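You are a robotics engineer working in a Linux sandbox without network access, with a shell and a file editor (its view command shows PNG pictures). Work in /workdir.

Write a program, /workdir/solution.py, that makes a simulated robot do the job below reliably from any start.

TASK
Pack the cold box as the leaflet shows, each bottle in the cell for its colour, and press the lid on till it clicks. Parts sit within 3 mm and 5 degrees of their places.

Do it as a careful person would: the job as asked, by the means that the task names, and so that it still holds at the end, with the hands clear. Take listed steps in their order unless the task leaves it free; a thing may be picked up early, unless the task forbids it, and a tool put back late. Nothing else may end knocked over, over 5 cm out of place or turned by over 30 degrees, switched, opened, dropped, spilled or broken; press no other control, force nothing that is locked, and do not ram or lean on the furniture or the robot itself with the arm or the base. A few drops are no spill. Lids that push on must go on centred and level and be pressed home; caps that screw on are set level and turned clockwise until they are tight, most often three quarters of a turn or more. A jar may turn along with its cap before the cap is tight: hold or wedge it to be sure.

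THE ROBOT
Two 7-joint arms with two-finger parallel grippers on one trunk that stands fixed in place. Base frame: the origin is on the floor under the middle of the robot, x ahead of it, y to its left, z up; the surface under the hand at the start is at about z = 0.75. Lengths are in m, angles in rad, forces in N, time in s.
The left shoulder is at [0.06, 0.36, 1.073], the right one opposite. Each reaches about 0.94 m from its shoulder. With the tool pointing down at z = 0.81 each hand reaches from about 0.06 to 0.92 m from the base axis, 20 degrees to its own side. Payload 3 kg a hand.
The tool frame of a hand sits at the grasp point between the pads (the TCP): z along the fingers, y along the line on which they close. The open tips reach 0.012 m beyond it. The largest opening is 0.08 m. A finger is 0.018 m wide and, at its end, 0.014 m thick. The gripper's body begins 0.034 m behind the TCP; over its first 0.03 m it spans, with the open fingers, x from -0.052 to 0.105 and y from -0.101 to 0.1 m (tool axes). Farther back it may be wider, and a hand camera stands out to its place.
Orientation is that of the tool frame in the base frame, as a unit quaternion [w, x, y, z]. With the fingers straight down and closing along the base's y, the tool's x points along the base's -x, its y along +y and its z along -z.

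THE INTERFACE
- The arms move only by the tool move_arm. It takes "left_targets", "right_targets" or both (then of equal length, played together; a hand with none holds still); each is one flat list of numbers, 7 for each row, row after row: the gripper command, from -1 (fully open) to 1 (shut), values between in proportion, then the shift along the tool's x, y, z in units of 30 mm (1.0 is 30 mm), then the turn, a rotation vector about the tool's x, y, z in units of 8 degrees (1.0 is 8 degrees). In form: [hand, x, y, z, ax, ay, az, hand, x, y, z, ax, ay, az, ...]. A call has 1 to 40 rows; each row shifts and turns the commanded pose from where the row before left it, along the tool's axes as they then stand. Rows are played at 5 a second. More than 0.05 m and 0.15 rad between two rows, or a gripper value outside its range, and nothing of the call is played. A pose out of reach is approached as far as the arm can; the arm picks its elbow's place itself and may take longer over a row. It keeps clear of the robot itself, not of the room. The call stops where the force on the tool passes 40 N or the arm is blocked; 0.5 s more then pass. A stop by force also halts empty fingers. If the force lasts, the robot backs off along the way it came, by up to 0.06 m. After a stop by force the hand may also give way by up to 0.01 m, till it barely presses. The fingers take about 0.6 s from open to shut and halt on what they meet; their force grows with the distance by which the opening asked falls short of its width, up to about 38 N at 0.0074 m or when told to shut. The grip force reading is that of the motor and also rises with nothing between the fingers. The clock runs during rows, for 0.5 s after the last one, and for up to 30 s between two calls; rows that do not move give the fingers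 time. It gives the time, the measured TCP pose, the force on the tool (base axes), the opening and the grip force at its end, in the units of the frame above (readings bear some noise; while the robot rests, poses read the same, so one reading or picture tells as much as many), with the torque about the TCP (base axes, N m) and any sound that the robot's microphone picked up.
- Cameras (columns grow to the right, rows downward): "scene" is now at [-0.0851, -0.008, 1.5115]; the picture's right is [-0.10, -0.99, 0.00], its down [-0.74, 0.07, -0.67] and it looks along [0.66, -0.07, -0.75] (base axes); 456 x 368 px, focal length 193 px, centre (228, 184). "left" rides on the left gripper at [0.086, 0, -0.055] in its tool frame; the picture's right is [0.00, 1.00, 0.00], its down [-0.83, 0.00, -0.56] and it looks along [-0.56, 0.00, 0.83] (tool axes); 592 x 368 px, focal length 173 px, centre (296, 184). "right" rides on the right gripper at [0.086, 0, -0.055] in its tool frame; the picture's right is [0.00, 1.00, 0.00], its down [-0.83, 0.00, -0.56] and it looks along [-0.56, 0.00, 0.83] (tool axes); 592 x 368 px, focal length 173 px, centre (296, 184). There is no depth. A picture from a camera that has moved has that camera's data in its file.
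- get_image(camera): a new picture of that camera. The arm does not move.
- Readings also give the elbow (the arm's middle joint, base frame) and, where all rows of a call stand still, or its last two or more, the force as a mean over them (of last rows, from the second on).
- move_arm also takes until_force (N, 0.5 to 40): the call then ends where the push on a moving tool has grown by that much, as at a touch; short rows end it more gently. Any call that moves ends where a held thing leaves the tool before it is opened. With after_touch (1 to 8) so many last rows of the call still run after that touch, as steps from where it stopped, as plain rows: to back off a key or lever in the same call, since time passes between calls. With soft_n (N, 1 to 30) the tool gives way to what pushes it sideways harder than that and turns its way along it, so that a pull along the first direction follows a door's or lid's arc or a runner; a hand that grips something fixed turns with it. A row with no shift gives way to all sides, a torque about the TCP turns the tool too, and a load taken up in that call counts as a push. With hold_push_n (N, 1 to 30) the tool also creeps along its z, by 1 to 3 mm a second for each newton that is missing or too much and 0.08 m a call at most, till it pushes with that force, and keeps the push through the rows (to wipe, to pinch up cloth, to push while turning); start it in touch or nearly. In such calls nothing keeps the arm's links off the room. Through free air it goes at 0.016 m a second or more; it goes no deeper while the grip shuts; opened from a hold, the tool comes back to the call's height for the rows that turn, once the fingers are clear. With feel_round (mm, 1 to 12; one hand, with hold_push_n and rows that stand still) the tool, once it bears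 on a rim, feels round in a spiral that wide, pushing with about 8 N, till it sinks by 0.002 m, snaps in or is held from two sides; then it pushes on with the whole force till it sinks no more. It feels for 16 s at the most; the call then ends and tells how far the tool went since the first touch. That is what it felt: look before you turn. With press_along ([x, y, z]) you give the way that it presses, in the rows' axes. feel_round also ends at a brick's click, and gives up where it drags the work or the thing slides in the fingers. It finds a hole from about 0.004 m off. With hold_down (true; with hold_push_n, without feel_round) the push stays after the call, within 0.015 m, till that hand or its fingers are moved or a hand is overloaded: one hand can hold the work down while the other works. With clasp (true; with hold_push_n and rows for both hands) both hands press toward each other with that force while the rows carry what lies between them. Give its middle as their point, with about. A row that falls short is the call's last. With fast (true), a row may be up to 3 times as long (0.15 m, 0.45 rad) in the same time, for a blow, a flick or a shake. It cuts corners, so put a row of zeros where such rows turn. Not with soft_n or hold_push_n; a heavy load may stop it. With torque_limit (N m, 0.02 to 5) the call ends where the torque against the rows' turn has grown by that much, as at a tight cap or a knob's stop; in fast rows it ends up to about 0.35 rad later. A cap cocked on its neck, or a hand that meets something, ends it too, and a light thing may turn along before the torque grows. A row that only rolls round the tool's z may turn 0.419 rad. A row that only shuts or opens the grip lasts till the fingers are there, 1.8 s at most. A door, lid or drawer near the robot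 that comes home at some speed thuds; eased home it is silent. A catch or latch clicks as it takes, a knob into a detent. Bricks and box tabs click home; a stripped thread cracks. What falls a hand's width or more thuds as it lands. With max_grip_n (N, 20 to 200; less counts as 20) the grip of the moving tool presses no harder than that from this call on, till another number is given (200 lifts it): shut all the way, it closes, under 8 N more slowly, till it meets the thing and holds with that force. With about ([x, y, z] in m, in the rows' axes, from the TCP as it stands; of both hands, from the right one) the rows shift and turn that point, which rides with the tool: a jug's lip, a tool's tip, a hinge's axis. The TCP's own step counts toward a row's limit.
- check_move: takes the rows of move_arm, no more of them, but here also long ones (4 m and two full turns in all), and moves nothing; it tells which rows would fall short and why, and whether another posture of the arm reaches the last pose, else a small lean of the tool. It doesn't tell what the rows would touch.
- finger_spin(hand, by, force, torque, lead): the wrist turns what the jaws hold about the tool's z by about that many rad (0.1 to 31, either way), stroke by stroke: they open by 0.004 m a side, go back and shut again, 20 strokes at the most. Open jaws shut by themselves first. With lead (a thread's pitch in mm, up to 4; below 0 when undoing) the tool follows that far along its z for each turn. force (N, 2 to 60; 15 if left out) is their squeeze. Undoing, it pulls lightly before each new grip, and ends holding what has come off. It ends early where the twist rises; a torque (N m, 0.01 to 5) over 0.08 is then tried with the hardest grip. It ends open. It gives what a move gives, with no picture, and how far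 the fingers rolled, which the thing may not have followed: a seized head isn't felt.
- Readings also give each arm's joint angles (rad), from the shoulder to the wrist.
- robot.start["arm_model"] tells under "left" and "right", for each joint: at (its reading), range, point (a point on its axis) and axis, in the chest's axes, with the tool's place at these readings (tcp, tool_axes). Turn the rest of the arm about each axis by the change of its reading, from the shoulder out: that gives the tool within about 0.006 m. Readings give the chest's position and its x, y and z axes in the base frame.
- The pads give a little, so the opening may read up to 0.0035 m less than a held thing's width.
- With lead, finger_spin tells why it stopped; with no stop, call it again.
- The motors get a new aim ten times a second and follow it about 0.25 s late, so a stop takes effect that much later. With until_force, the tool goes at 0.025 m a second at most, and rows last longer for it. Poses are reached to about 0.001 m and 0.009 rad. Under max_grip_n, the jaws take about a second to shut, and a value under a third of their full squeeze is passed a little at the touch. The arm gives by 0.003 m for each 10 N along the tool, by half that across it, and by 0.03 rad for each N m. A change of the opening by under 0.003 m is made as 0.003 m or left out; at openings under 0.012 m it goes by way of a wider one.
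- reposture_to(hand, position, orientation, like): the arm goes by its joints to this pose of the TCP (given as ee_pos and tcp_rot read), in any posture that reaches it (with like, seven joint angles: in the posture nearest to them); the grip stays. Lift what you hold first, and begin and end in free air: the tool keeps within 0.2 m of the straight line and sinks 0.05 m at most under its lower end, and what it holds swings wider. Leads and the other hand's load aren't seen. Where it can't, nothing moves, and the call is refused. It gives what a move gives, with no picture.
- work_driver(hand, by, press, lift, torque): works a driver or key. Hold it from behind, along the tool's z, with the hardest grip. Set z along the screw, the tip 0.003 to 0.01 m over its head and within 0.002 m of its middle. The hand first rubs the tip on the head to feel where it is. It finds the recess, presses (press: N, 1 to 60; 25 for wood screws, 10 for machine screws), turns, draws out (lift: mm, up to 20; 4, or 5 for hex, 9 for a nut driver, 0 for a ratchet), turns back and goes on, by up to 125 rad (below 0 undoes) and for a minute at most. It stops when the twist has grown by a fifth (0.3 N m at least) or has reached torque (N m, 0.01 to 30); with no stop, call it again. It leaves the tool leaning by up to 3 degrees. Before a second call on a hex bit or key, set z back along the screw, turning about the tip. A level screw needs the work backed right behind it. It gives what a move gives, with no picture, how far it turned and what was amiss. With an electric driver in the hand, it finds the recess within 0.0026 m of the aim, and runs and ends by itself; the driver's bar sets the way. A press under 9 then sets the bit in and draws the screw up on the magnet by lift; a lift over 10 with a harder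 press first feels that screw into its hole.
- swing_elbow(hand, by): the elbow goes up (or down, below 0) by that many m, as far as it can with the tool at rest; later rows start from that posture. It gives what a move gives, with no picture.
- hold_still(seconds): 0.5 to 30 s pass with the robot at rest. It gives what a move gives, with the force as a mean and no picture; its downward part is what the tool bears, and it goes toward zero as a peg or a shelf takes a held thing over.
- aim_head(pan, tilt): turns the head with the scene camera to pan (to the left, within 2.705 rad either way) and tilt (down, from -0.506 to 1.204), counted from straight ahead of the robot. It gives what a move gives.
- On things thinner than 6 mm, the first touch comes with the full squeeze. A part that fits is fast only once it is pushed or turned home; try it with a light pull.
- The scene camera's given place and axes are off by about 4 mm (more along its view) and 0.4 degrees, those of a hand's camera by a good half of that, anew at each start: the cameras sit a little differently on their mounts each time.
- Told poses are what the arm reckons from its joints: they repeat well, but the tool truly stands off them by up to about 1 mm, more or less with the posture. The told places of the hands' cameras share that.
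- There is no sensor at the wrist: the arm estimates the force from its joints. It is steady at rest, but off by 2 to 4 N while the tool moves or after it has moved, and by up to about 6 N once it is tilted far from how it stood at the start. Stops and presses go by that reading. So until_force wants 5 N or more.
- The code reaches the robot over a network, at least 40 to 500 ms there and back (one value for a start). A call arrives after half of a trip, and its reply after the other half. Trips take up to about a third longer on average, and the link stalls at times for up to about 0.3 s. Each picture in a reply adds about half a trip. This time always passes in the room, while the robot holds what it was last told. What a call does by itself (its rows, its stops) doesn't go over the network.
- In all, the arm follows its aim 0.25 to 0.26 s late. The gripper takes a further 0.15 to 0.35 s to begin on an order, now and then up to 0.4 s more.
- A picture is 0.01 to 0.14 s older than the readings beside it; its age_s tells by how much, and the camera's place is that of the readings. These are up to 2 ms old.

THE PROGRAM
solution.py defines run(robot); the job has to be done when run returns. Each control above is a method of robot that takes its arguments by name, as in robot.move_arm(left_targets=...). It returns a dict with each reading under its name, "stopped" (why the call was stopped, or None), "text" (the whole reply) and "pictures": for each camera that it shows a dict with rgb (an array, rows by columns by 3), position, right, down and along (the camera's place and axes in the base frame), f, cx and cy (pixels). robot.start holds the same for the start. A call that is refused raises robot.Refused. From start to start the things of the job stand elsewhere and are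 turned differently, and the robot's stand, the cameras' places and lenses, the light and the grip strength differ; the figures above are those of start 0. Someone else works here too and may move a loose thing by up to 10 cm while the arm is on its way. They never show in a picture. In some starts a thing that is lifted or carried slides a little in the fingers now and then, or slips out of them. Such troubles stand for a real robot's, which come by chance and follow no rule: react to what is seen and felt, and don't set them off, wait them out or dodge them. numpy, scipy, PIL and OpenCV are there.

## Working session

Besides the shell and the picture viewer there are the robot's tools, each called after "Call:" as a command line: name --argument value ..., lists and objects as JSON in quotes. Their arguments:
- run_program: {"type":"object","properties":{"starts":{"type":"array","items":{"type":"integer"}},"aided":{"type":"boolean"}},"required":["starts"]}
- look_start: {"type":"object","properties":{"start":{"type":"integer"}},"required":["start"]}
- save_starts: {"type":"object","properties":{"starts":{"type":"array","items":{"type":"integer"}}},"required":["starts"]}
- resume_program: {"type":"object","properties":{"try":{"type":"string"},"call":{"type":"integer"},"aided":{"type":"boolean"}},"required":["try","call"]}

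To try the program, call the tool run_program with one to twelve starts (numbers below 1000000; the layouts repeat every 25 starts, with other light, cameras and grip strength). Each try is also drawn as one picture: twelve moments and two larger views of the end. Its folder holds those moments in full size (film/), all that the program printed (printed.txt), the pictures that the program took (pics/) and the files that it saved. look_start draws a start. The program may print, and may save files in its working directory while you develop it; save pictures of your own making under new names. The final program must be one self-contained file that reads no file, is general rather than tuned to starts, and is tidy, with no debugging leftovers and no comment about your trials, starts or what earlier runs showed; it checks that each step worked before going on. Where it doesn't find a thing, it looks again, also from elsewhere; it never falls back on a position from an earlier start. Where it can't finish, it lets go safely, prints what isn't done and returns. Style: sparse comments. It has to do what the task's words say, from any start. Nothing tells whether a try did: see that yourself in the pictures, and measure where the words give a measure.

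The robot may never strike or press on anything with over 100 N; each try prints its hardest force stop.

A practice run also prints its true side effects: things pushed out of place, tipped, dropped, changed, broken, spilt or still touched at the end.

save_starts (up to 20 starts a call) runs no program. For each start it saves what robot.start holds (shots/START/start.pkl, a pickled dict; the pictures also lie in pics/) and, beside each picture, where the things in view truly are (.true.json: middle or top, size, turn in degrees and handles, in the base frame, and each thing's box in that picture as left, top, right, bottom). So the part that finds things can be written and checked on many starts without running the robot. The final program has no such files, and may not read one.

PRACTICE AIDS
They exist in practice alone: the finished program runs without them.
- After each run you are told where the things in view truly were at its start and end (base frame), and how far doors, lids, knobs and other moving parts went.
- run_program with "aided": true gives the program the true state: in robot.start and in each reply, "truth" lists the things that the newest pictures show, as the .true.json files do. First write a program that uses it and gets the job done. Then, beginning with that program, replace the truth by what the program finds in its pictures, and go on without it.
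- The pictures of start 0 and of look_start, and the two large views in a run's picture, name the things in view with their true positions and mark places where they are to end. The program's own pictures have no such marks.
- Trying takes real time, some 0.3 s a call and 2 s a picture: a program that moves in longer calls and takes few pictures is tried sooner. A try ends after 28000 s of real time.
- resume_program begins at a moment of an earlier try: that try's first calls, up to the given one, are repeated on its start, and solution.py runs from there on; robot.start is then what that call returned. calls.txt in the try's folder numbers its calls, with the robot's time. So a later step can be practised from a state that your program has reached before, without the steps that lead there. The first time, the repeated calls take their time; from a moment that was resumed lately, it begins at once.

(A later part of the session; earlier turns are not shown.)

```bash
cd /workdir/dev; cat p5_find.py p6_bench.py
```

```text
# ---------------------------------------------------------------- finding things

def in_sight(view, points, things):
    """The pixels of points, and which of them are in the picture with none of the things in the way."""
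    pixels = view.project(points)
    seen = View.sample(view.usable, pixels) > 0.99
    for thing in solid(things):
        if seen.any():
            seen[seen] = ~hidden(view.eye[:3, 3], points[seen], thing.solids(), -0.001)
    return pixels, seen


def shows_colour(view, thing, at, others):
    """How much of what the view has of a bottle, were it there, is in its colour. Other things pass."""
    if thing.kind != 'bottle':
        return 1.0
    pixels, seen = in_sight(view, carry(at, BOTTLE_CORE[BOTTLE_CORE[:, 2] > 0.06]), others)
    return View.sample(view.colours(pale=0.85)[thing.colour], pixels)[seen].mean() if seen.any() else 1.0


def calibrate(box, views, things):
    """Learns a hand camera's mount from its views of the box, and returns the fit of the box."""
    camera = views[0].camera
    camera.mount, camera.known = np.eye(4), False
    spread = (0.008, 0.008, 0.003, 0.002, 0.002, 0.015)
    guess = max((Fit(box.shape, box.at, spread, [v], things) for v in views), key=lambda f: f.match).at
    apart = []
    for view in views:
        fit = best_fit(box.shape, [guess, box.at], spread, [view], things)
        apart.append(fit.at @ inv(view.eye @ twist(fit.x[12:18]) @ inv(view.eye) @ fit.at) @ fit.at)
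    guess = flat(*guess[:2, 3], TABLE + BOARD_THICK, yaw_of(guess))
    for height in (0.02, 0.0006):
        fit = Fit(box.shape, guess, (0.01, 0.01, height, 0.001, 0.001, 0.03), views, things, apart=apart)
        dev('calib', height, fit.match, fit.x[2] * 1e3, fit.x[6:12] * 1e3)  #DEV
        camera.mount, apart = fit.mount, [fit.at] * len(views)
        if abs(fit.moved[2]) > 0.006:
            break
    camera.known = True
    learn_white(camera, box, views)
    return fit


def learn_white(camera, box, views):
    """Takes the camera's colour cast from the white box."""
    rim = np.vstack([np.linspace(a, b, 20) for a, b in outline(0.122, 0.0545, RIM)])
    shades = []
    for view in views:
        pixels, seen = in_sight(view, carry(box.at, rim), [])
        shades += [s for s in View.sample(view.rgb, pixels)[seen] if s.min() > 25 and s.max() < 245]
    if len(shades) > 10:
        white = np.median(shades / np.mean(shades, axis=1, keepdims=True), axis=0)
        camera.gains = np.clip(1 / white, 0.75, 1.3).astype(np.float32)


def edge_picture(view, slack):
    """For each of eight directions, where the picture has an edge that runs so, give or take some pixels."""
    smooth = cv2.GaussianBlur(view.rgb, (0, 0), 0.7)
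    gx, gy = (cv2.Sobel(smooth, -1, *order, scale=1 / 8) for order in ((1, 0), (0, 1)))
    xx, yy, xy = (gx * gx).sum(2), (gy * gy).sum(2), (gx * gy).sum(2)
    strength = ramp(np.hypot(xx - yy, 2 * xy) ** 0.25, 1.0, 2.4) * view.usable
    runs = np.arctan2(2 * xy, xx - yy) / 2 + np.pi / 2
    layers = [strength * ramp(np.abs(wrap(2 * (runs - k * np.pi / 8))) / 2, 0.4, 0.25) for k in range(8)]
    layers = np.stack([cv2.GaussianBlur(cv2.dilate(layer.astype(np.float32), np.ones((slack, slack))), (0, 0), 1.2)
                       for layer in layers], 2)
    return layers - 0.7 * layers.mean(2, keepdims=True)


def search_edges(lines, face, colour, plane, z, yaws, views, count, allowed):
    """The places on the plane where the views best show these lines, and this colour at the face's points."""
    lines = np.array(lines, float)
    pieces = np.maximum(1, np.linalg.norm(lines[:, 1] - lines[:, 0], axis=1) // 0.04).astype(int)
    points = np.vstack([np.linspace(a, b, 2 * n + 1)[1::2] for (a, b), n in zip(lines, pieces)])
    ways = np.repeat(unit(lines[:, 1] - lines[:, 0]), pieces, axis=0)
    cells = plane.points(z)[allowed]
    total, shown, coloured, looked = np.zeros((4, len(yaws), len(cells)))
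    for view in views:
        picture, tint, eye = edge_picture(view, 5), view.colours()[colour], inv(view.eye)
        origins = carry(eye, cells).astype(np.float32)[:, None]
        for k, yaw in enumerate(yaws):
            axes = (eye @ plane.frame @ flat(0, 0, 0, yaw))[:3, :3].T
            local = origins + (np.vstack([points, face]) @ axes).astype(np.float32)
            col, row = np.moveaxis(np.clip(view.pixels(local), 0, view.size - 1).astype(int), -1, 0)
            n, along = len(points), (ways @ axes).astype(np.float32)
            run = along[:, :2] * local[:, :n, 2:] - local[:, :n, :2] * along[:, 2:]
            layer = np.round(np.arctan2(run[..., 1], run[..., 0]) * 8 / np.pi).astype(int) % 8
            total[k] += picture[row[:, :n], col[:, :n], layer].mean(1)
            shown[k] += view.usable[row[:, :n], col[:, :n]].mean(1)
            coloured[k] += tint[row[:, n:], col[:, n:]].mean(1)
            looked[k] += view.usable[row[:, n:], col[:, n:]].mean(1)
    scores = np.full((len(yaws), *allowed.shape), -9.0)
    scores[:, allowed] = total / (shown + 0.5) + 0.6 * coloured / (looked + 0.5)
    return [T for _, T in plane.peaks(scores, yaws, z, count, 0.025)]


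def find_leaflet(board, views, things):
    plane, shape = Plane(board.at, -0.6, 0.7, 0.1, 0.45, 0.012), SHAPES['leaflet']
    face = carry(SLANT, np.insert(patch(-0.19, 0.19, -0.14, 0.14, 0.093), 2, 0, axis=1))
    guesses = search_edges(shape.lines, face, 'white', plane, -BOARD_THICK, np.radians(np.arange(-24, 25, 4)), views, 4,
                           np.ones(plane.x.shape, bool))
    return best_fit(shape, guesses, (0.012, 0.012, 0.002, 0.015, 0.003, 0.04), views, things)


# Where the leaflet's two bottle steps draw the left, middle and right bottle: across and up the sheet.
DRAWN_ROWS = ((1, ((-0.065, -0.016), (-0.0515, -0.019), (-0.038, -0.022))),
              (-1, ((0.0345, -0.023), (0.048, -0.026), (0.061, -0.029))))


def read_leaflet(leaflet, view):
    """The bottles as (column, row, colour) in the leaflet's order; None where that isn't clear."""
    maps, cells = view.colours(pale=0.8), []
    spot, shifts = patch(-0.003, 0.003, -0.005, 0.005, 0.001), patch(-0.005, 0.005, -0.005, 0.005, 0.001)
    for row, drawn in DRAWN_ROWS:
        points = shifts[:, None, None] + np.array(drawn)[:, None] + spot
        pixels = view.project(carry(leaflet.at @ SLANT, np.insert(points, 2, 0, axis=3)))
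        shares = np.stack([View.sample(maps[c], pixels).mean(2) for c in FLAVOURS], 2)
        ranked = np.sort(shares, axis=2)
        lead = ranked[..., -1] - ranked[..., -2]
        best = lead.sum(1).argmax()
        dev('read', shifts[best] * 1e3, lead[best] * 10)  #DEV
        if lead[best].min() < 0.3:
            return None
        cells += [(column, row, FLAVOURS[k]) for column, k in zip((-1, 0, 1), shares[best].argmax(1))]
    return cells


def find_lid(board, views, things):
    plane = Plane(board.at, -0.55, 0.55, -0.25, 0.2, 0.008)
    allowed = (np.abs(plane.x) > 0.19) | (np.abs(plane.y) > 0.12)
    for view in views:
        allowed &= View.sample(view.usable, view.project(plane.points(LID_BODY))) > 0
    if not allowed.any():
        return None
    lines = outline(0.1342, 0.0666, LID_BODY) + outline(0.1342, 0.0666, 0) + outline(0.0444, 0.0126, LID_TOP)
    face = np.insert(patch(-0.11, 0.11, -0.045, 0.045, 0.044), 2, LID_BODY, axis=1)
    guesses = search_edges(lines, face, 'white', plane, 0, np.radians(np.arange(0, 180, 5)), views, 5, allowed)
    return best_fit(SHAPES['lid'], guesses, (0.01, 0.01, 0.004, 0.03, 0.03, 0.08), views, things)


def support(board, point):
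    """The height of the board or the table at a point, in the box frame."""
    x, y, _ = np.moveaxis(carry(inv(board.at), point), -1, 0)
    x0, x1, y0, y1 = BOARD_SPAN
    return np.where((x > x0) & (x < x1) & (y > y0) & (y < y1), 0, -BOARD_THICK)


def levelled(T):
    """The same pose of a round thing, spun so that its y axis is level."""
    axis = T[:3, 2]
    return pose(T[:3, 3], turn([0, 0, np.arctan2(axis[1], axis[0])]) @ turn([0, tilt_of(T), 0]))


BOTTLE_CORE = np.array([(0, 0, z) for z in (0.008, 0.025, 0.045, 0.062, 0.075, 0.086)]
                       + [(r * np.cos(a), r * np.sin(a), z) for r, z in ((0.015, 0.01), (0.015, 0.055), (0.009, 0.085))
                          for a in np.arange(4) * np.pi / 2])


def colour_volumes(plane, heights, views, things):
    """For each bottle colour, how well all views agree that a cell is filled with it."""
    points = np.stack([plane.points(z) for z in heights]).reshape(-1, 3)
    maps = [view.colours() for view in views]
    pixels = [view.project(points) for view in views]
    votes = {c: np.array([View.sample(m[c], p) for m, p in zip(maps, pixels)]) for c in (*FLAVOURS, 'white')}
    coloured = sum(votes[c] for c in FLAVOURS)
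    likely = coloured.sum(0) > 0.9
    seen = np.zeros(coloured.shape, bool)
    seen[:, likely] = [in_sight(view, points[likely], things)[1] for view in views]
    volumes = {}
    for colour in FLAVOURS:
        weight = seen * np.clip(1 - 0.7 * (coloured - votes[colour]) - 0.4 * votes['white'], 0, 1)
        volumes[colour] = ((weight * votes[colour]).sum(0) / (weight.sum(0) + 0.4)).reshape(len(heights), *plane.x.shape)
    return volumes


def find_bottles(board, views, things, wanted):
    """Bottles of the wanted colours that stand, lean or lie among the other things, the clearest first."""
    plane = Plane(board.at, -0.6, 0.7, -0.27, 0.25, 0.006)
    heights = np.arange(-0.006, 0.1, plane.cell)
    volumes = colour_volumes(plane, heights, views, things)
    stances = [np.eye(3)] + [turn([0, 0, yaw]) @ turn([0, tilt, 0]) for tilt in np.radians((25, 38, 50, 63, 76, 90))
                             for yaw in np.arange(24) * np.pi / 12]
    shape, corner = SHAPES['bottle'], np.array([plane.x[0, 0], plane.y[0, 0], heights[0]])
    cells = np.stack(np.meshgrid(heights, plane.y[:, 0], plane.x[0], indexing='ij')[::-1], -1)
    wanted, found = list(wanted), []

    def candidates(colour):
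        volume, props = volumes[colour], solid(things + found)
        rows, cols = np.nonzero(volume[2:10].max(0) > 0.4)
        spots = np.c_[plane.x[rows, cols], plane.y[rows, cols], np.zeros(len(rows))]
        options = []
        for axes in stances if len(spots) else []:
            feet = spots - axes @ shape.middle
            feet[:, 2] = support(board, carry(board.at, feet * 0.5 + spots * 0.5)) + 0.0211 * np.hypot(*axes[:2, 2])
            index = np.round((feet[:, None] + BOTTLE_CORE @ axes.T - corner) / plane.cell).astype(int)[..., ::-1]
            scores = volume[tuple(np.moveaxis(np.clip(index, 0, np.array(volume.shape) - 1), -1, 0))].mean(1)
            if 0.1 < axes[2, 2] < 1:
                cap_room = gaps(carry(board.at, feet + 0.08 * axes[:, 2]), props)
                scores *= 1 - 0.4 * ramp(np.abs(cap_room - 0.018), 0.007, 0.014)
            options.append((scores.max(), board.at @ pose(feet[scores.argmax()], axes)))
        return sorted(options, key=lambda o: -o[0])

    while wanted:
        colour, options = max(((c, candidates(c)) for c in set(wanted)), key=lambda o: o[1][0][0] if o[1] else 0)
        if not options or options[0][0] < 0.38:
            break
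        middle, guesses = carry(options[0][1], shape.middle), []
        for score, T in options:
            if (score > 0.7 * options[0][0] and np.linalg.norm(carry(T, shape.middle) - middle) < 0.045
                    and all(T[:3, 2] @ other[:3, 2] < 0.96 for other in guesses)):
                guesses.append(T)
        fit = None
        for guess in guesses[:8]:
            other = fit_bottle(guess, board, views, things + found, 0.005)
            fit = other if fit is None or other.merit > fit.merit else fit
            if fit.match > 0.8:
                break
        bottle = Thing('bottle', fit.at, colour)
        dev('bottle', colour, options[0][0], fit.match, carry(inv(board.at), bottle.middle()) * 1e3, np.degrees(tilt_of(fit.at)))  #DEV
        local = carry(inv(inv(board.at) @ fit.at), cells) - shape.middle
        for volume in volumes.values():
            volume[(np.hypot(local[..., 0], local[..., 1]) < 0.026) & (np.abs(local[..., 2]) < 0.052)] = 0
        if fit.match > 0.4:
            found.append(bottle)
            wanted.remove(colour)
    return found


def fit_bottle(guess, board, views, things, spread):
    """Fits a loose bottle, which stands on the board or the table unless it clearly lies or leans on something."""
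    shape = SHAPES['bottle']
    if tilt_of(guess) > 0.15:
        fit = Fit(shape, guess, (spread, spread, spread, 25 * spread, 25 * spread, 0), views, things)
        if tilt_of(fit.at) > 0.2:
            room = gaps(carry(fit.at, shape.hull), solid(things))
            unsteady = max(abs(room[shape.hull[:, 2] < 0.03].min()), abs(room[shape.hull[:, 2] > 0.045].min()))
            dev('   steady', unsteady * 1e3, fit.match, fit.merit, np.degrees(tilt_of(fit.at)))  #DEV
            fit.merit -= 0.2 * fit.count * ramp(unsteady, 0.004, 0.014)
            fit.at = levelled(fit.at)
            return fit
        guess = fit.at
    x, y, _ = carry(inv(board.at), carry(guess, shape.middle))
    standing = board.at @ flat(x, y, support(board, guess[:3, 3]))
    return Fit(shape, standing, (spread, spread, 0.001, 0.01, 0.01, 0), views, things)


# ---------------------------------------------------------------- the workplace

# Places on the board to look at: x, y, distance, heading and slant.
BOTTLE_SIGHTS = [(0.2, -0.06, 0.3, 1.1, 0.3), (0.3, 0, 0.38, 1.57, 0.6), (0.42, -0.05, 0.3, 2.4, 0.35),
                 (0.3, 0.07, 0.28, 1.57, 0.1)]
FURTHER_SIGHTS = [[(0.5, 0, 0.3, 1.57, 0.2), (0.35, -0.15, 0.28, 2.6, 0.1), (0.1, -0.1, 0.3, 2.6, 0.3)],
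                  [(-0.1, -0.1, 0.32, 1.57, 0.3), (-0.3, -0.05, 0.32, 2.6, 0.4), (-0.25, 0, 0.35, 1.57, 0.6)]]
LID_SIGHTS = [[(-0.31, -0.06, 0.3, 1.7, 0.45), (-0.31, -0.06, 0.28, 2.8, 0.45)],
              [(-0.25, -0.06, 0.4, 2.2, 0.7), (-0.25, -0.06, 0.4, 1.4, 0.4)],
              [(0.3, -0.05, 0.4, 1.57, 0.4), (0.2, -0.05, 0.4, 2.4, 0.4)]]


class Bench:
    """What the robot knows of the things in front of it, and how it moves and looks among them."""

    def __init__(self, robot):
        self.robot = robot
        self.arms = [Arm(robot, side) for side in ('left', 'right')]
        self.head = Camera('scene')
        self.things = []
        self.box = self.board = self.backdrop = self.leaflet = None

    def others(self, *left_out):
        return [t for t in self.things if t not in left_out]

    def place_of(self, x, y, z=0.0, yaw=0.0):
        return self.board.at @ flat(x, y, z, yaw)

    def nearest_arm(self, point):
        return min(self.arms, key=lambda arm: abs(np.linalg.norm((point - arm.shoulder)[:2]) - 0.5))

    def route(self, arm, goal):
        points = hand_points(arm.width)
        if arm.load:
            points = np.vstack([points, carry(arm.hold, arm.load.shape.hull)])
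        return find_route(arm, arm.aim, goal, points, self.others(arm.load))

    def follow(self, arm, stops):
        """Travels along a route, with the other arm out of the way."""
        for other in self.arms:
            if other is not arm and not other.parked:
                self.park(other)
        arm.parked = False
        stopped = arm.move(*stops)
        dev_joints(arm)  #DEV
        if stopped or arm.short_of(stops[-1]):
            if stopped in (None, 'out of reach', 'fell short'):
                arm.shunned.append(stops[-1])
            raise Trouble(f'the {arm.side} hand did not get through ({stopped or "out of reach"})')

    def travel(self, arm, goal):
        stops = self.route(arm, goal)
        if stops is None:
            arm.shunned.append(goal)
            raise Trouble(f'no free way for the {arm.side} hand')
        self.follow(arm, stops)

    def park(self, arm):
        for way, out in ((PARKED, 0.38), (PARKED + 0.15, 0.42), (PARKED, 0.44), (PARKED, 0.38)):
            way *= arm.sign
            home = pose(arm.shoulder + (out * np.cos(way), out * np.sin(way), 0), tool_axes(way))
            stops = self.route(arm, home)
            if stops and not arm.move(*stops):
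                arm.parked = True
                if arm.is_contorted():
                    arm.straighten()
                return
            arm.move(shifted(arm.aim, 0.03 * unit(home[:3, 3] - arm.aim[:3, 3]) + 0.02 * UP), until_force=10)
        raise Trouble(f'the {arm.side} hand does not get out of the way')

    def snap(self, arm):
        view = View(self.robot.get_image(camera=arm.side)['pictures'][arm.side], arm.camera, arm.opening)
        dev_keep(view)  #DEV
        return view

    def look(self, arm, point, distance, heading, slant):
        """A list with a view of the point, or an empty one where the arm has no way to look there."""
        if arm.is_contorted():
            self.park(arm)
        points, tried = hand_points(arm.width), 0
        for T in viewpoints(arm, point, distance, heading, slant):
            if clearance([T], points, self.things) > 0.035 and arm_clearance(arm, [T], self.things) > 0.035:
                stops, tried = self.route(arm, T), tried + 1
                if stops:
                    self.follow(arm, stops)
                    return [self.snap(arm)]
                if tried > 6:
                    break
        return []

    def look_round(self, arm, sights):
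        """Views of places on the board, each given as x, y, distance, heading and slant."""
        return [view for x, y, distance, heading, slant in sights for view in
                self.look(arm, self.place_of(x, y, 0.04)[:3, 3], distance, yaw_of(self.board.at) + heading, slant)]

    def start_views(self):
        pictures = self.robot.start['pictures']
        return [View(pictures['scene'], self.head)] + [View(pictures[a.side], a.camera, a.opening) for a in self.arms]

    def locate_board(self):
        views = self.start_views()
        for pan in (0.0, 0.5, -0.5, 1.0, None):
            (score, guess), *_ = find_board(views, TABLE)
            fit = Fit(SHAPES['box'], guess, (0.012, 0.012, 0.001, 0, 0, 0.025), views)
            dev('board', score, fit.match)  #DEV
            if score > 1.2:
                self.box, self.board, self.backdrop = (Thing(k, fit.at) for k in ('box', 'board', 'backdrop'))
                self.things = [self.box, self.board, self.backdrop]
                return
            if pan is not None:
                for arm in self.arms:
                    if not arm.parked:
                        self.park(arm)
                self.robot.aim_head(pan=pan, tilt=0.75)
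                views.append(View(self.robot.get_image(camera='scene')['pictures']['scene'], self.head))
        raise Trouble('the box is not in sight')

    def get_ready(self, arm):
        """Calibrates the arm's camera on the box, unless that is done. Returns the views that it took."""
        views = []
        middle = self.box.middle()
        for sights in (((-0.8, 0.24, 0.5), (0, 0.34, 0.5), (0.8, 0.24, 0.5)), ((0.4, 0.3, 0.3), (-0.4, 0.3, 0.7))):
            if arm.camera.known:
                break
            for aside, distance, slant in sights:
                views += self.look(arm, middle, distance, arm.bearing(middle) + aside, slant)
            if len(views) > 1:
                fit = calibrate(self.box, views, self.others(self.box))
                arm.camera.known = fit.match > 0.6
                if arm.camera.known:
                    self.box.at = fit.at
        if not arm.camera.known:
            raise Trouble(f'the {arm.side} camera does not make out the box')
        return views

    def survey(self):
        """Finds everything, and returns the leaflet's cells for the bottles."""
        self.locate_board()
        unseen = Thing('leaflet', self.place_of(0.35, 0.18))
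        self.things.append(unseen)
        arm = self.nearest_arm(self.place_of(0.3, 0)[:3, 3])
        views = self.get_ready(arm)
        self.board.at = self.backdrop.at = self.box.at
        self.things += [Thing(kind, self.place_of(x, y, 0, yaw)) for kind, x, y, yaw in HOLDERS]
        views += self.look_round(arm, BOTTLE_SIGHTS)
        self.things.remove(unseen)
        cells = self.study_leaflet(arm, views)
        self.seek_bottles([colour for *_, colour in cells], views)
        self.seek_lid()
        return cells

    def study_leaflet(self, arm, views):
        for distance, aside in ((0.2, 0), (0.17, 0.3), (0.25, -0.3)):
            fit = find_leaflet(self.board, views, self.others(self.leaflet))
            self.leaflet = self.leaflet or Thing('leaflet', fit.at)
            self.leaflet.at, self.things = fit.at, self.others(self.leaflet) + [self.leaflet]
            steps = carry(fit.at @ SLANT, (0, -0.02, 0))
            for view in self.look(arm, steps, distance, yaw_of(fit.at) + np.pi / 2 + aside, 0.85):
                views.append(view)
                self.leaflet.at = Fit(self.leaflet.shape, fit.at, (0.004, 0.004, 0.003, 0.02, 0.003, 0.02), views[-4:],
                                      self.others(self.leaflet)).at
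                cells = read_leaflet(self.leaflet, view)
                if cells:
                    return cells
        raise Trouble('the leaflet cannot be read')

    def loose(self, name):
        return [t for t in self.things if name in (t.name, t.kind) and not t.packed]

    def seek_bottles(self, wanted, views=()):
        """Finds the loose bottles, looking from more places while one of the wanted colours is missing."""
        views = list(views)
        for sights in ([] if views else BOTTLE_SIGHTS, *FURTHER_SIGHTS):
            if sights:
                arm = self.nearest_arm(self.place_of(*sights[0][:2])[:3, 3])
                views += self.get_ready(arm) + self.look_round(arm, sights)
            self.things = self.others(*self.loose('bottle'))
            self.things += find_bottles(self.board, views, self.things, wanted)
            if len(self.loose('bottle')) == len(wanted):
                return

    def seek_lid(self):
        for sights in LID_SIGHTS:
            arm = self.nearest_arm(self.place_of(*sights[0][:2])[:3, 3])
            self.get_ready(arm)
            views = self.look_round(arm, sights)
            self.things = self.others(*self.loose('lid'))
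            fit = find_lid(self.board, views, self.things)
            if fit and fit.match > 0.6:
                dev('lid', fit.match, carry(inv(self.board.at), fit.at[:3, 3]) * 1e3, np.degrees(yaw_of(inv(self.board.at) @ fit.at)))  #DEV
                self.things.append(Thing('lid', fit.at))
                return
```

```bash
cd /workdir/dev; cat p7_hand.py p8_job.py devhead.py
```

```text
# ---------------------------------------------------------------- handling

class Fitting:
    """How a part goes in: the heights over its place where it gets tight, how far to sway it there,
    and the height under which it can't fall over any more."""

    def __init__(self, spots, sway, guided):
        self.spots, self.sway, self.guided = spots, np.array(sway), guided


FITTINGS = {'long divider': Fitting((0.044,), (0.0013, 0.001), 0.037),
            'short divider': Fitting((0.068, 0.055, 0.028), (0.0013, 0.0007), 0.023),
            'ice pack': Fitting((0.067, 0.043), (0.0012, 0.0012), 0.02),
            'logger': Fitting((0.044,), (0.0012, 0.0012), 0.02),
            'bottle': Fitting((0.066,), (0.0012, 0.0012), 0.015),
            'lid': Fitting((0.018, 0.010), (0.002, 0.002), 0.0065)}
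CLICK_FORCE = 35
OVER_CAPS = 0.058  # the height over its seat at which the lid clears the packed bottles


def descent(T, depth, step):
    return [raised(T, -d) for d in np.linspace(0, depth, int(np.ceil(depth / step)) + 1)[1:]]


def threading(start, end, spots, sway):
    """Legs of offsets from a part's place that lead it down from start to end, swaying at the tight spots."""
    def straight(high, low, step):
        return [(0, 0, h) for h in np.linspace(high, low, int(np.ceil(max(0, high - low) / step)) + 1)[1:]]

    legs = []
    for spot in (s for s in spots if start > s > end):
        depths = np.linspace(-0.0008, 0.005, 31)
        sizes = np.interp(depths, (0, 0.0012, 0.004, 0.005), (0, 1, 1, 0))[:, None]
        waves = sizes * sway * np.sin(2 * np.pi * np.arange(len(depths))[:, None] / (13, 7.5))
        legs += [straight(start, spot + 0.001, 0.003), list(np.c_[waves, spot - depths])]
        start = spot - depths[-1]
    slow = min(start, end + 0.008)
    return legs + [straight(start, slow, 0.004) + straight(slow, end, 0.0016)]


def clearly_better(fit, than):
    return fit.merit > than.merit + 0.08 * than.count + 3


class Handler(Bench):
    """Picks things up, carries them and puts them down."""

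    def side_view(self, arm, thing, slant):
        headings = yaw_of(thing.at) + np.array([0.5, -0.5]) * np.pi
        heading = headings[np.cos(headings - arm.bearing(thing.middle())).argmax()]
        return self.look(arm, thing.middle(), 0.17 if 'divider' in thing.kind else 0.22, heading, slant)

    def refit(self, thing, views):
        """Measures a resting thing anew; it has to be about where it was thought to be."""
        others = self.others(thing)
        if thing.kind == 'bottle':
            fit, far = (fit_bottle(thing.at, self.board, views, others, spread) for spread in (0.002, 0.008))
        else:
            spread = (0.003, 0.003, 0.001, 0.01, 0.01, 0.02) if thing.kind == 'lid' else (0.002, 0.0015, 0.0007, 0.02, 0.01, 0.012)
            fit, far = (Fit(thing.shape, thing.at, k * np.array(spread), views, others) for k in (1, 4))
        dev('refit', thing.name, np.array(fit.matches) * 100, fit.count, fit.moved * 1e3, fit.merit, far.merit, shows_colour(views[-1], thing, fit.at, others))  #DEV
        fit = far if clearly_better(far, fit) else fit
        if fit.matches[-1] < 0.55 or shows_colour(views[-1], thing, fit.at, others) < 0.4:
            raise Trouble(f'the {thing.name} is not where it was')
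        thing.at = fit.at

    def pick(self, plan):
        arm, thing, grips = plan.arm, plan.thing, GRIPS[plan.thing.kind]
        self.get_ready(arm)
        if arm.is_contorted():
            self.park(arm)
        arm.width = grips.width + 2 * grips.gape
        loaded = np.vstack([hand_points(grips.width), carry(inv(plan.style), thing.shape.hull)])
        if not find_route(arm, raised(plan.grasp(), 0.05), raised(plan.target @ plan.style, 0.085), loaded, self.others(thing)):
            arm.shunned += [plan.grasp(), plan.target @ plan.style]
            raise Trouble(f'no free way for the {thing.name}')
        views = [] if isinstance(thing.shape, Round) else self.side_view(arm, thing, 0.7)
        for _ in range(2):
            before = plan.grasp()
            self.travel(arm, raised(before, HOVER))
            self.refit(thing, views + [self.snap(arm)])
            plan.face(before)
            grasp = plan.grasp()
            if np.linalg.norm(grasp[:3, 3] - before[:3, 3]) < 0.01:
                break
        if clearance([grasp], hand_points(arm.width), self.things) < 0:
            raise Trouble(f'no room for the fingers at the {thing.name}')
        arm.move(raised(grasp, HOVER - 0.008))
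        arm.play(descent(arm.aim, HOVER - 0.008, 0.005), until_force=8)
        if arm.reply['stopped'] or arm.short_of(grasp, 0.002): dev('DESC', untwist(inv(grasp) @ arm.at) * 1e3, arm.force, arm.reply['stopped']); self.snap(arm)  #DEV
        if arm.short_of(grasp, 0.005):
            arm.shunned.append(grasp)
            arm.move(raised(arm.at, HOVER))
            raise Trouble(f'the fingers did not get down to the {thing.name}')
        thing.at = thing.at @ plan.spin
        arm.jaws(0)
        local = inv(thing.at) @ arm.at
        arm.hold = plan.hold = inv(pose(local[:3, 3] * (1, 0, 1), tool_axes(0, np.arctan2(local[0, 2], -local[2, 2]))))
        dev('shut', arm.opening * 1e3, arm.reply[arm.side + '_finger_force'], local[:3, 3] * 1e3)  #DEV
        arm.load, arm.origin = thing, thing.at
        if not grips.holds(arm.opening):
            raise Trouble(f'the fingers missed the {thing.name}')
        stopped = arm.play([raised(arm.aim, h) for h in (0.005, 0.015, 0.03, 0.05)])
        if stopped or not grips.holds(arm.opening):
            raise Trouble(f'the {thing.name} did not come up')

    def gauge(self, plan):
        """Measures how the load sits in the fingers. Returns the view."""
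        arm, thing, grips = plan.arm, plan.thing, GRIPS[plan.thing.kind]
        for _ in range(4):
            if thing.kind == 'lid' and grips.least < arm.opening < grips.width - 0.002:
                arm.rest()
        if not grips.holds(arm.opening):
            raise Trouble(f'the {thing.name} has left the fingers')
        view = self.snap(arm)
        fit, far = (Fit(thing.shape, view.tool @ plan.hold, (shift, 0.0007, shift, 0.005, pitch, 0.005),
                        [view], self.others(thing), jitter=0, pivot=inv(plan.hold)[:3, 3])
                    for shift, pitch in (grips.settling, (0.004, 0.08) if any(grips.settling) else (0, 0)))
        dev('gauge', fit.match, fit.count, fit.moved * 1e3, fit.merit, 'far', far.merit, far.moved * 1e3, arm.opening * 1e3)  #DEV
        if clearly_better(far, fit) and far.match > 0.5:
            fit, plan.hold = far, inv(view.tool) @ far.at
        arm.hold = inv(view.tool) @ fit.at if fit.match > 0.5 else plan.hold
        thing.at = view.tool @ arm.hold
        return view

    def refit_box(self, views):
        """Measures the box as this posture of the arm sees it."""
        spread = (0.0015, 0.0015, 0.001, 0.003, 0.003, 0.005)
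        fit = Fit(self.box.shape, self.board.at, spread, views, self.others(self.box), jitter=0)
        if fit.match > 0.5 and fit.count > 80:
            self.box.at = fit.at

    def let_go(self, arm, at, room=LET_GO):
        thing = arm.load
        arm.jaws(max(0.012, GRIPS[thing.kind].width + 2 * room))
        arm.load, thing.at = None, at
        arm.play([raised(arm.aim, h) for h in (0.006, 0.015, 0.03, HOVER)])

    def set_down(self, arm, place):
        """Lowers the load onto a place till it touches, and lets go."""
        self.travel(arm, raised(place, 0.03) @ inv(arm.hold))
        arm.play(descent(arm.aim, 0.04, 0.002), until_force=6)
        height = (arm.at @ arm.hold)[2, 3] - place[2, 3]
        dev('set', height * 1e3, arm.force)  #DEV
        if height > (0.02 if arm.load.kind == 'lid' else 0.009):
            arm.move(raised(arm.aim, 0.04))
            raise Trouble(f'something is in the way of the {arm.load.name}')
        self.let_go(arm, place, 0.006)

    def free_hand(self, arm):
        """After a mishap: puts the load back where it came from, or opens the empty fingers."""
        arm.rest()
        if GRIPS[arm.load.kind].holds(arm.opening):
            self.snap(arm); dev_tru(self, arm.load, inv(self.box.at) @ arm.at @ arm.hold)  #DEV
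            self.set_down(arm, arm.origin)
        else:
            arm.move(raised(arm.aim, 0.02), until_force=10)
            self.let_go(arm, arm.origin, GRIPS[arm.load.kind].gape)

    def insert(self, plan, cell):
        """Puts the load into its cell, given in the box frame."""
        arm, thing, fitting = plan.arm, plan.thing, FITTINGS[plan.thing.kind]
        is_lid, aside = thing.kind == 'lid', 0.0

        def tool(x, y, height):
            return self.box.at @ cell @ pose((x + aside, y, height)) @ inv(arm.hold)

        def measure():
            view = self.gauge(plan)
            if not is_lid:
                self.refit_box([view])

        def offset():
            return inv(self.box.at @ cell) @ arm.at @ arm.hold

        top, end = fitting.spots[0] + 0.006, plan.drop or -0.002
        spots = () if thing.kind == 'bottle' else fitting.spots
        self.travel(arm, tool(0, 0, OVER_CAPS if is_lid else top + 0.008))
        measure()
        for attempt, wider in enumerate((1, -1.3, 1.8, -2.4, 3, -1)):
            arm.move(tool(0, 0, top))
            measure()
            dev_tru(self, thing, cell)  #DEV
            arm.move(tool(0, 0, top))
            for leg in threading(top, end, spots, (np.sign(wider) if is_lid else wider) * fitting.sway):
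                if arm.play([tool(*step) for step in leg], until_force=6):
                    break
            if not GRIPS[thing.kind].holds(arm.opening):
                break
            height = offset()[2, 3]
            dev('down', offset()[:3, 3] * 1e3, arm.force, arm.reply['stopped'] is not None)  #DEV
            if is_lid:
                self.gauge(plan)
                slope = offset()[2, 0]
                dev('slope', slope * 1e3, offset()[:3, 3] * 1e3); dev_tru(self, thing, cell)  #DEV
                if height < fitting.guided and abs(slope) < 0.012 and self.press_home(arm):
                    break
                aside += 0.002 * np.clip(slope / 0.012, -1, 1)
            elif height < (fitting.guided if attempt > 1 or 'divider' in thing.kind else plan.drop + 0.004):
                break
            else:
                self.snap(arm); dev_tru(self, thing, cell)  #DEV
                spots = (height + 0.001, *(s for s in fitting.spots if s < height - 0.005))
                top = height + 0.006
        else:
            arm.move(tool(0, 0, OVER_CAPS if is_lid else fitting.spots[0] + 0.02))
            raise Trouble(f'the {thing.name} does not go in')
        self.let_go(arm, self.box.at @ cell)

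    def press_home(self, arm):
        """Presses down firmly, and tells whether it clicked."""
        arm.heard = ''
        arm.play(descent(arm.aim, 0.03, 0.001), until_force=CLICK_FORCE)
        dev('press', arm.force, arm.heard)  #DEV
        return 'snap' in arm.heard or 'click' in arm.heard

    def inspect(self, plan):
        """How far the highest end of a part that was put in stands over its place."""
        arm, thing = plan.arm, plan.thing
        views = [self.snap(arm)]
        if 'divider' in thing.kind or thing.kind == 'lid':
            views += self.side_view(arm, thing, 0.5 if 'divider' in thing.kind else 1.0)
        fit = Fit(thing.shape, thing.at, (0.001, 0.001, 0.008, 0.02, 0.04, 0.01), views, self.others(thing))
        dev('check', thing.name, fit.match, fit.count, fit.moved * 1e3, fit.doubt * 1e3, shows_colour(views[0], thing, fit.at, self.others(thing))); dev_tru(self, thing, inv(self.box.at) @ thing.at)  #DEV
        if fit.match < 0.4:
            raise Trouble(f'the {thing.name} is not seen in its place')
        ends = np.array([(s * thing.shape.hull[:, 0].max(), 0, 0) for s in (1, -1)])
        return (carry(inv(thing.at) @ fit.at, ends)[:, 2] - 2 * np.hypot(fit.doubt[2], ends[0, 0] * fit.doubt[4])).max(), fit.at

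    def push_down(self, plan, force):
        """Presses on a part in its place with shut fingertips."""
        arm, thing = plan.arm, plan.thing
        tips = pose((plan.style[0, 3], 0.006, thing.shape.height + 0.012), plan.style[:3, :3])
        arm.width = 0
        self.travel(arm, raised(thing.at @ tips, 0.04))
        arm.play(descent(arm.aim, 0.044 + 0.0004 * force, 0.0015), until_force=force)
        arm.move(raised(arm.at, 0.04))


# ---------------------------------------------------------------- the job

STEPS = ([('long divider', flat(0, 0, FLOOR))]
         + [('short divider', flat(side * SLOT_X, 0, FLOOR, np.pi / 2)) for side in (-1, 1)]
         + [('ice pack', flat(side * POCKET_X, 0, FLOOR, np.pi / 2)) for side in (-1, 1)]
         + [('logger', flat(*HOLE, FLOOR))])
LAST_STEP = ('lid', flat(0, 0, SHOULDER))
TRIES = 7


class Packer(Handler):
    """Takes the leaflet's steps in turn, and tries again where one goes wrong."""

    def __init__(self, robot):
        super().__init__(robot)
        self.to_do = [*STEPS, ('bottles', None), LAST_STEP]

    def easiest(self, things, targets, limit=np.inf):
        plan = None
        for thing in things if targets else []:
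            plan = plan_carry(thing, targets, self.arms, self.things, plan.cost if plan else limit) or plan
        return plan

    def free_places(self, thing):
        """Places on the board where a bottle or the lid may be stood, the near and roomy ones first."""
        yaws = [0] if thing.kind == 'bottle' else np.arange(12) * np.pi / 12
        around = [t for t in self.others(thing) if t is not self.board]
        places = []
        for (x, y), yaw in itertools.product(patch(-0.35, 0.35, -0.16, 0.05, 0.035), yaws):
            T = self.place_of(x, y, 0, yaw)
            points = carry(T, thing.shape.hull)
            room = min(gap(points, around), 4 * gap(points[points[:, 2] < T[2, 3] + 0.001] + 0.012 * UP, [self.board]) - 0.005)
            if room > 0.012:
                places.append((np.linalg.norm(T[:3, 3] - thing.at[:3, 3]) - 20 * min(room, 0.035), T))
        return [T for _, T in sorted(places, key=lambda p: p[0])]

    def stopover(self, things, target):
        """A plan that brings one of the things to a free place from which it can go on to the target."""
        plans = []
        for thing in things:
            stops, others = [], self.others(thing)
            for T in self.free_places(thing):
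                crowded = any(np.linalg.norm(untwist(inv(S) @ T) * (1, 1, 1, 0, 0, 0.15)) < 0.07 for S, _ in stops)
                if not crowded and len(stops) < (10 if thing.kind == 'bottle' else 40):
                    there = Thing(thing.kind, T)
                    onward = plan_carry(there, [(target, 0)], self.arms, others + [there])
                    stops.append((T, onward.cost + 2 * np.linalg.norm(T[:3, 3] - thing.at[:3, 3]) if onward else np.inf))
            plans.append(self.easiest([thing], [stop for stop in stops if stop[1] < np.inf]))
        return min(filter(None, plans), key=lambda p: p.cost, default=None)

    def bring_within_reach(self, name, target):
        """Rearranges things until there is a good grip that takes such a part to the target; returns that plan."""
        for _ in range(6):
            things = self.loose(name)
            if not things:
                raise Trouble(f'the {name} is not in sight')
            plan = self.easiest(things, [(target, 0)])
            if things[0].kind not in ('bottle', 'lid') or plan and (plan.cost < 2.5 or plan.thing.restood):
                break
            move = self.stopover([t for t in things if not t.restood or not plan], target)
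            if plan and not (move and move.cost < plan.cost + 1.5):
                break
            if move is None and name == 'lid':
                self.draw_nearer(things[0])
                continue
            move = move or self.clear_neighbour(things)
            if move is None:
                break
            dev_plan('STAGE', move, self)  #DEV
            self.pick(move)
            self.travel(move.arm, raised(move.target, 0.04) @ inv(move.arm.hold))
            self.gauge(move)
            self.set_down(move.arm, move.target)
            move.thing.restood = True
        if plan is None:
            raise Trouble(f'no grip on the {name}')
        return plan

    def clear_neighbour(self, things):
        """A plan that takes a bottle away from beside one of the things."""
        def distance(bottle):
            return min(np.linalg.norm(bottle.middle() - thing.middle()) for thing in things)

        for bottle in sorted((b for b in self.loose('bottle') if b not in things and distance(b) < 0.13), key=distance):
            places = [T for T in self.free_places(bottle) if distance(Thing('bottle', T)) > 0.13]
            plan = self.easiest([bottle], [(T, 0) for T in places[:24:3]])
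            if plan:
                return plan
        return None

    def draw_nearer(self, lid):
        """Slides a lid that lies out of reach toward the robot, with the fingertips on its top."""
        arm = min(self.arms, key=lambda a: np.linalg.norm(lid.middle() - a.shoulder))
        self.get_ready(arm)
        arm.width = 0
        self.refit(lid, self.side_view(arm, lid, 0.7))
        spots = carry(lid.at, np.insert(patch(-0.09, 0.09, -0.04, 0.04), 2, LID_BODY, axis=1))
        touches = [pose(spot, tool_axes(arm.bearing(spot), lean)) @ pose((-0.009, 0, -0.012))
                   for spot in spots for lean in (0.3, 0.45, 0.6)]
        options = []
        for T, awkward in zip(touches, arm.solve(touches)[1]):
            if (awkward < np.inf and clearance([raised(T, 0.008)], hand_points(0), self.things) > 0.007
                    and clearance([T], PALM, self.things) > 0.008):
                options += [(cost + 0.01 * awkward, T, slide) for cost, slide in self.slides(lid, arm, T[:3, 3])]
        if not options:
            raise Trouble('the lid is out of reach')
        _, touch, slide = min(options, key=lambda o: o[0])
        dev('DRAW', carry(inv(lid.at), touch[:3, 3]) * 1e3, np.degrees(np.arccos(-touch[2, 2])), slide @ self.board.at[:3, :3] * 1e3)  #DEV
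        self.travel(arm, raised(touch, 0.025))
        arm.play(descent(arm.aim, 0.032, 0.002), until_force=6)
        dev('touch', (arm.at[:3, 3] - touch[:3, 3]) * 1e3, arm.force)  #DEV
        arm.play([arm.aim] * 5 + arm.between(arm.aim, shifted(arm.aim, slide), 0.003), hold_push_n=9,
                 press_along=[float(v) for v in -arm.aim[2, :3]])
        dev('drawn', (arm.at[:3, 3] - touch[:3, 3]) * 1e3, arm.force); self.snap(arm)  #DEV
        arm.aim = arm.at
        arm.move(raised(arm.aim, 0.05))
        self.seek_lid()

    def slides(self, lid, arm, spot):
        """The shifts that a finger at this spot can give the lid without tipping it, each with its cost."""
        around, lever = self.others(lid, self.board), spot - lid.at[:3, 3]
        rim = carry(lid.at, lid.shape.hull[lid.shape.hull[:, 2] == 0])
        for aside in np.radians(np.arange(-75, 76, 15)):
            way = turn([0, 0, arm.bearing(spot) + aside]) @ (-1, 0, 0)
            bearing = (spot + 0.04 * way) * (1, 1, 0) + (0, 0, lid.at[2, 3] + 0.01)
            for length in (0.02, 0.04, 0.06) if gap(bearing[None], [lid]) < 0 else ():
                slide = length * way
                if gap(rim + slide, around) < 0.012 or support(self.board, np.array([bearing, lid.at[:3, 3] + 0.04 * way]) + slide).any():
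                    break
                yield np.linalg.norm(lid.at[:3, 3] + slide - arm.shoulder) + 0.4 * abs(np.cross(lever, way)[2]), slide

    def pack(self, name, cell):
        plan = self.bring_within_reach(name, self.box.at @ cell)
        cell = inv(self.box.at) @ plan.target
        dev_plan('PLAN', plan, self)  #DEV
        if name == 'lid':
            self.get_ready(plan.arm)
            self.refit_box(self.side_view(plan.arm, self.box, 0.7))
        self.pick(plan)
        self.insert(plan, cell)
        for force in (CLICK_FORCE if name == 'lid' else 8, None):
            proud, seen_at = self.inspect(plan)
            if proud < (0.002 if 'divider' in name or name == 'lid' else 0.006):
                plan.thing.packed = True
                return
            if force:
                self.push_down(plan, force)
        plan.thing.at = seen_at
        raise Trouble(f'the {name} stands {1000 * proud:.0f} mm too high')

    def recover(self, name):
        """Frees the hands, and looks anew for what may lie elsewhere by now."""
        for arm in self.arms:
            if arm.load:
                self.free_hand(arm)
        if 'bottle' in name:
            self.seek_bottles([step.split()[0] for step, _ in self.to_do if 'bottle' in step])
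        elif name == 'lid' and not any(lid.at[2, 3] > TABLE + RIB for lid in self.loose('lid')):
            self.seek_lid()

    def work(self):
        bottles = [(f'{colour} bottle', flat(column * CELL_X, row * CELL_Y, FLOOR)) for column, row, colour in self.survey()]
        self.to_do = [*STEPS, *bottles, LAST_STEP]
        failures = 0
        while self.to_do:
            name, cell = self.to_do[0]
            try:
                if failures:
                    self.recover(name)
                self.pack(name, cell)
                self.to_do, failures = self.to_do[1:], 0
            except Trouble as trouble:
                dev('TROUBLE', trouble)  #DEV
                failures += 1
                if failures == TRIES:
                    raise
                print(f'Trying again: {trouble}.')

    def withdraw(self, arm):
        """Leaves the hand empty and clear of everything."""
        try:
            if arm.load:
                self.free_hand(arm)
            if not arm.parked:
                self.park(arm)
        except (Trouble, self.robot.Refused):
            if arm.load:
                arm.play(descent(arm.aim, 0.3, 0.005), until_force=6)
                self.let_go(arm, arm.at @ arm.hold)
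            arm.move(raised(arm.aim, 0.05), until_force=10)


def run(robot):
    packer = Packer(robot)
    robot.bench = packer  #DEV
    try:
        packer.work()
        print('The box is packed and shut.')
        dev('DONE')  #DEV
    except (Trouble, robot.Refused) as trouble:
        print(f'Stopped: {trouble}. Not done: {", ".join(name for name, _ in packer.to_do)}.')
        dev('FAILED', trouble)  #DEV
    for arm in sorted(packer.arms, key=lambda arm: arm.load is None):
        packer.withdraw(arm)

# ---- development only
import pickle as _pk, time as _tm
_kept = []
_robot = []
def _fmt(v):
    if isinstance(v, (float, np.floating)): return '%.3g' % v
    if isinstance(v, np.ndarray): return '[' + ' '.join('%.1f' % x if abs(x) < 1000 else '%.0f' % x for x in v.ravel()) + ']'
    return str(v)
def dev(*a):
    t = max([getattr(r, 'clock', 0) for r in _robot] + [0])
    with open('log.txt', 'a') as f: f.write('%5.1f #%d v%d ' % (t, _robot[0].n if _robot else 0, len(_kept) - 1) + ' '.join(_fmt(v) for v in a) + '\n')
def dev_keep(view):
    r = _robot[0].last_pic
    p = r['pictures'][view.camera.name]
    _pk.dump(dict(picture=p, name=view.camera.name, opening=view.opening, truth=r.get('truth'), mount=view.camera.mount, gains=view.camera.gains,
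                  things=[(t.kind, t.at, t.colour, t.packed) for t in _robot[0].bench.things] if _robot[0].bench else []), open('v%03d.pkl' % len(_kept), 'wb'))
    _kept.append(1)
class Rec:
    def __init__(s, r): s.r = r; s.start = r.start; s.Refused = r.Refused; s.clock = 0; s.n = 0; s.bench = None; s.keys = set(); _robot.append(s)
    def __getattr__(s, k):
        f = getattr(s.r, k)
        def g(**kw):
            out = f(**kw); s.n += 1
            s.clock = out.get('clock', s.clock)
            if k == 'get_image': s.last_pic = out
            if out.get('stopped') and 'as much as was asked' not in out['stopped']: dev('STOP', out['stopped'][:200])
            if 'out of reach' in out.get('text', ''): dev('REACH', [l for l in out['text'].split('\n') if 'out of reach' in l or ('joint angles' in l)])
            for key in out:
                if key not in s.start and key not in s.keys and 'stopped in' not in key and 'mean force' not in key: s.keys.add(key); dev('KEY', key, str(out[key])[:200])
                if 'sound' in key or 'heard' in key: dev('SOUND', key, out[key])
            return out
        return g
def restore(b, run, k):
    import glob
    d = glob.glob('/workdir/runs/' + run)[0]
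    for j in range(k + 1):
        p = _pk.load(open(d + '/v%03d.pkl' % j, 'rb'))
        for a in b.arms:
            if a.side == p['name']: a.camera.mount, a.camera.gains, a.camera.known = p['mount'], p['gains'], True
    b.things = []
    for kind, at, c, packed in p['things']:
        t = Thing(kind, at, c); t.packed = packed; b.things.append(t)
        if kind in ('box', 'board', 'backdrop', 'leaflet'): setattr(b, kind, t)
    for a in b.arms:
        a.parked = a.side != p['name']
        if not a.parked: a.width = p['opening']
def tru(b, name, frame=None):
    T = _robot[0].last_pic.get('truth') or []
    T = T['things'] if isinstance(T, dict) else T
    for t in T:
        if name in t['name']: dev('TRUTH', t['name'], carry(inv(b.box.at if frame is None else frame), t['centre']) * 1e3, t['size'], t['yaw'], t['tilt'], t['foot_top_z'])
def dev_off(arm, goal, off):
    d = goal[:3, 3] - arm.shoulder; r = unit(d * (1, 1, 0)); F = np.array([r, np.cross(UP, r), UP]) @ goal[:3, :3]
    with open('off.txt', 'a') as f: f.write('%s %d %d %.3f %.3f ' % (arm.side[0], _robot[0].n, arm.samples, np.hypot(*d[:2]), goal[2, 3]) + ' '.join('%.2f' % (v * 1e3) for v in np.r_[F @ off[:3], F @ off[3:]]) + '\n')
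def dev_tru(b, thing, cell):
    T = _robot[0].last_pic.get('truth') or []
    T = T['things'] if isinstance(T, dict) else T
    box = [t for t in T if t['name'] == 'cold box']
    B = flat(*box[0]['centre'][:2], 0.759, np.radians(box[0]['yaw'])) if box else b.box.at
    c = [(carry(inv(B @ cell), t['centre']) - (0, 0, t['size'][2] / 2), t) for t in T if thing.kind.split()[0] in t['name'] and t['name'] != 'cold box']
    if c:
        p, t = min(c, key=lambda o: np.linalg.norm(o[0][:2]))
        dev('   true', p * 1e3, 'tilt', t['tilt'], 'span %.0f' % ((t['foot_top_z'][1] - t['foot_top_z'][0] - t['size'][2]) * 1e3), 'boxerr', untwist(inv(B) @ b.box.at) * 1e3)
def dev_plan(tag, plan, b):
    dev(tag, plan.thing.name, plan.arm.side, plan.style[:3, 3] * 1e3, 'lean', np.degrees(np.arctan2(plan.style[0, 2], -plan.style[2, 2])), 'skew', np.degrees(yaw_of(plan.spin)), 'drop', plan.drop, 'cost', plan.cost, 'from', carry(inv(b.board.at), plan.thing.at[:3, 3]) * 1e3, 'tilt', np.degrees(tilt_of(plan.thing.at)), 'to', carry(inv(b.board.at), plan.target[:3, 3]) * 1e3)
def dev_joints(arm):
    q = arm.solve([arm.at])[0][0]; a, b = arm.chain(np.array([q, arm.joints]))[2][:, 3]
    with open('joints.txt', 'a') as f: f.write('%s %d %.0f %.0f %s %s\n' % (arm.side[0], _robot[0].n, np.linalg.norm(a - b) * 1e3, np.degrees(np.arccos(-arm.at[2, 2])), _fmt(arm.joints), _fmt(q)))
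_run = run
def run(robot):
    import traceback
    try:
        _run(Rec(robot))
    except Exception:
        dev('CRASH', traceback.format_exc()[-700:])
```

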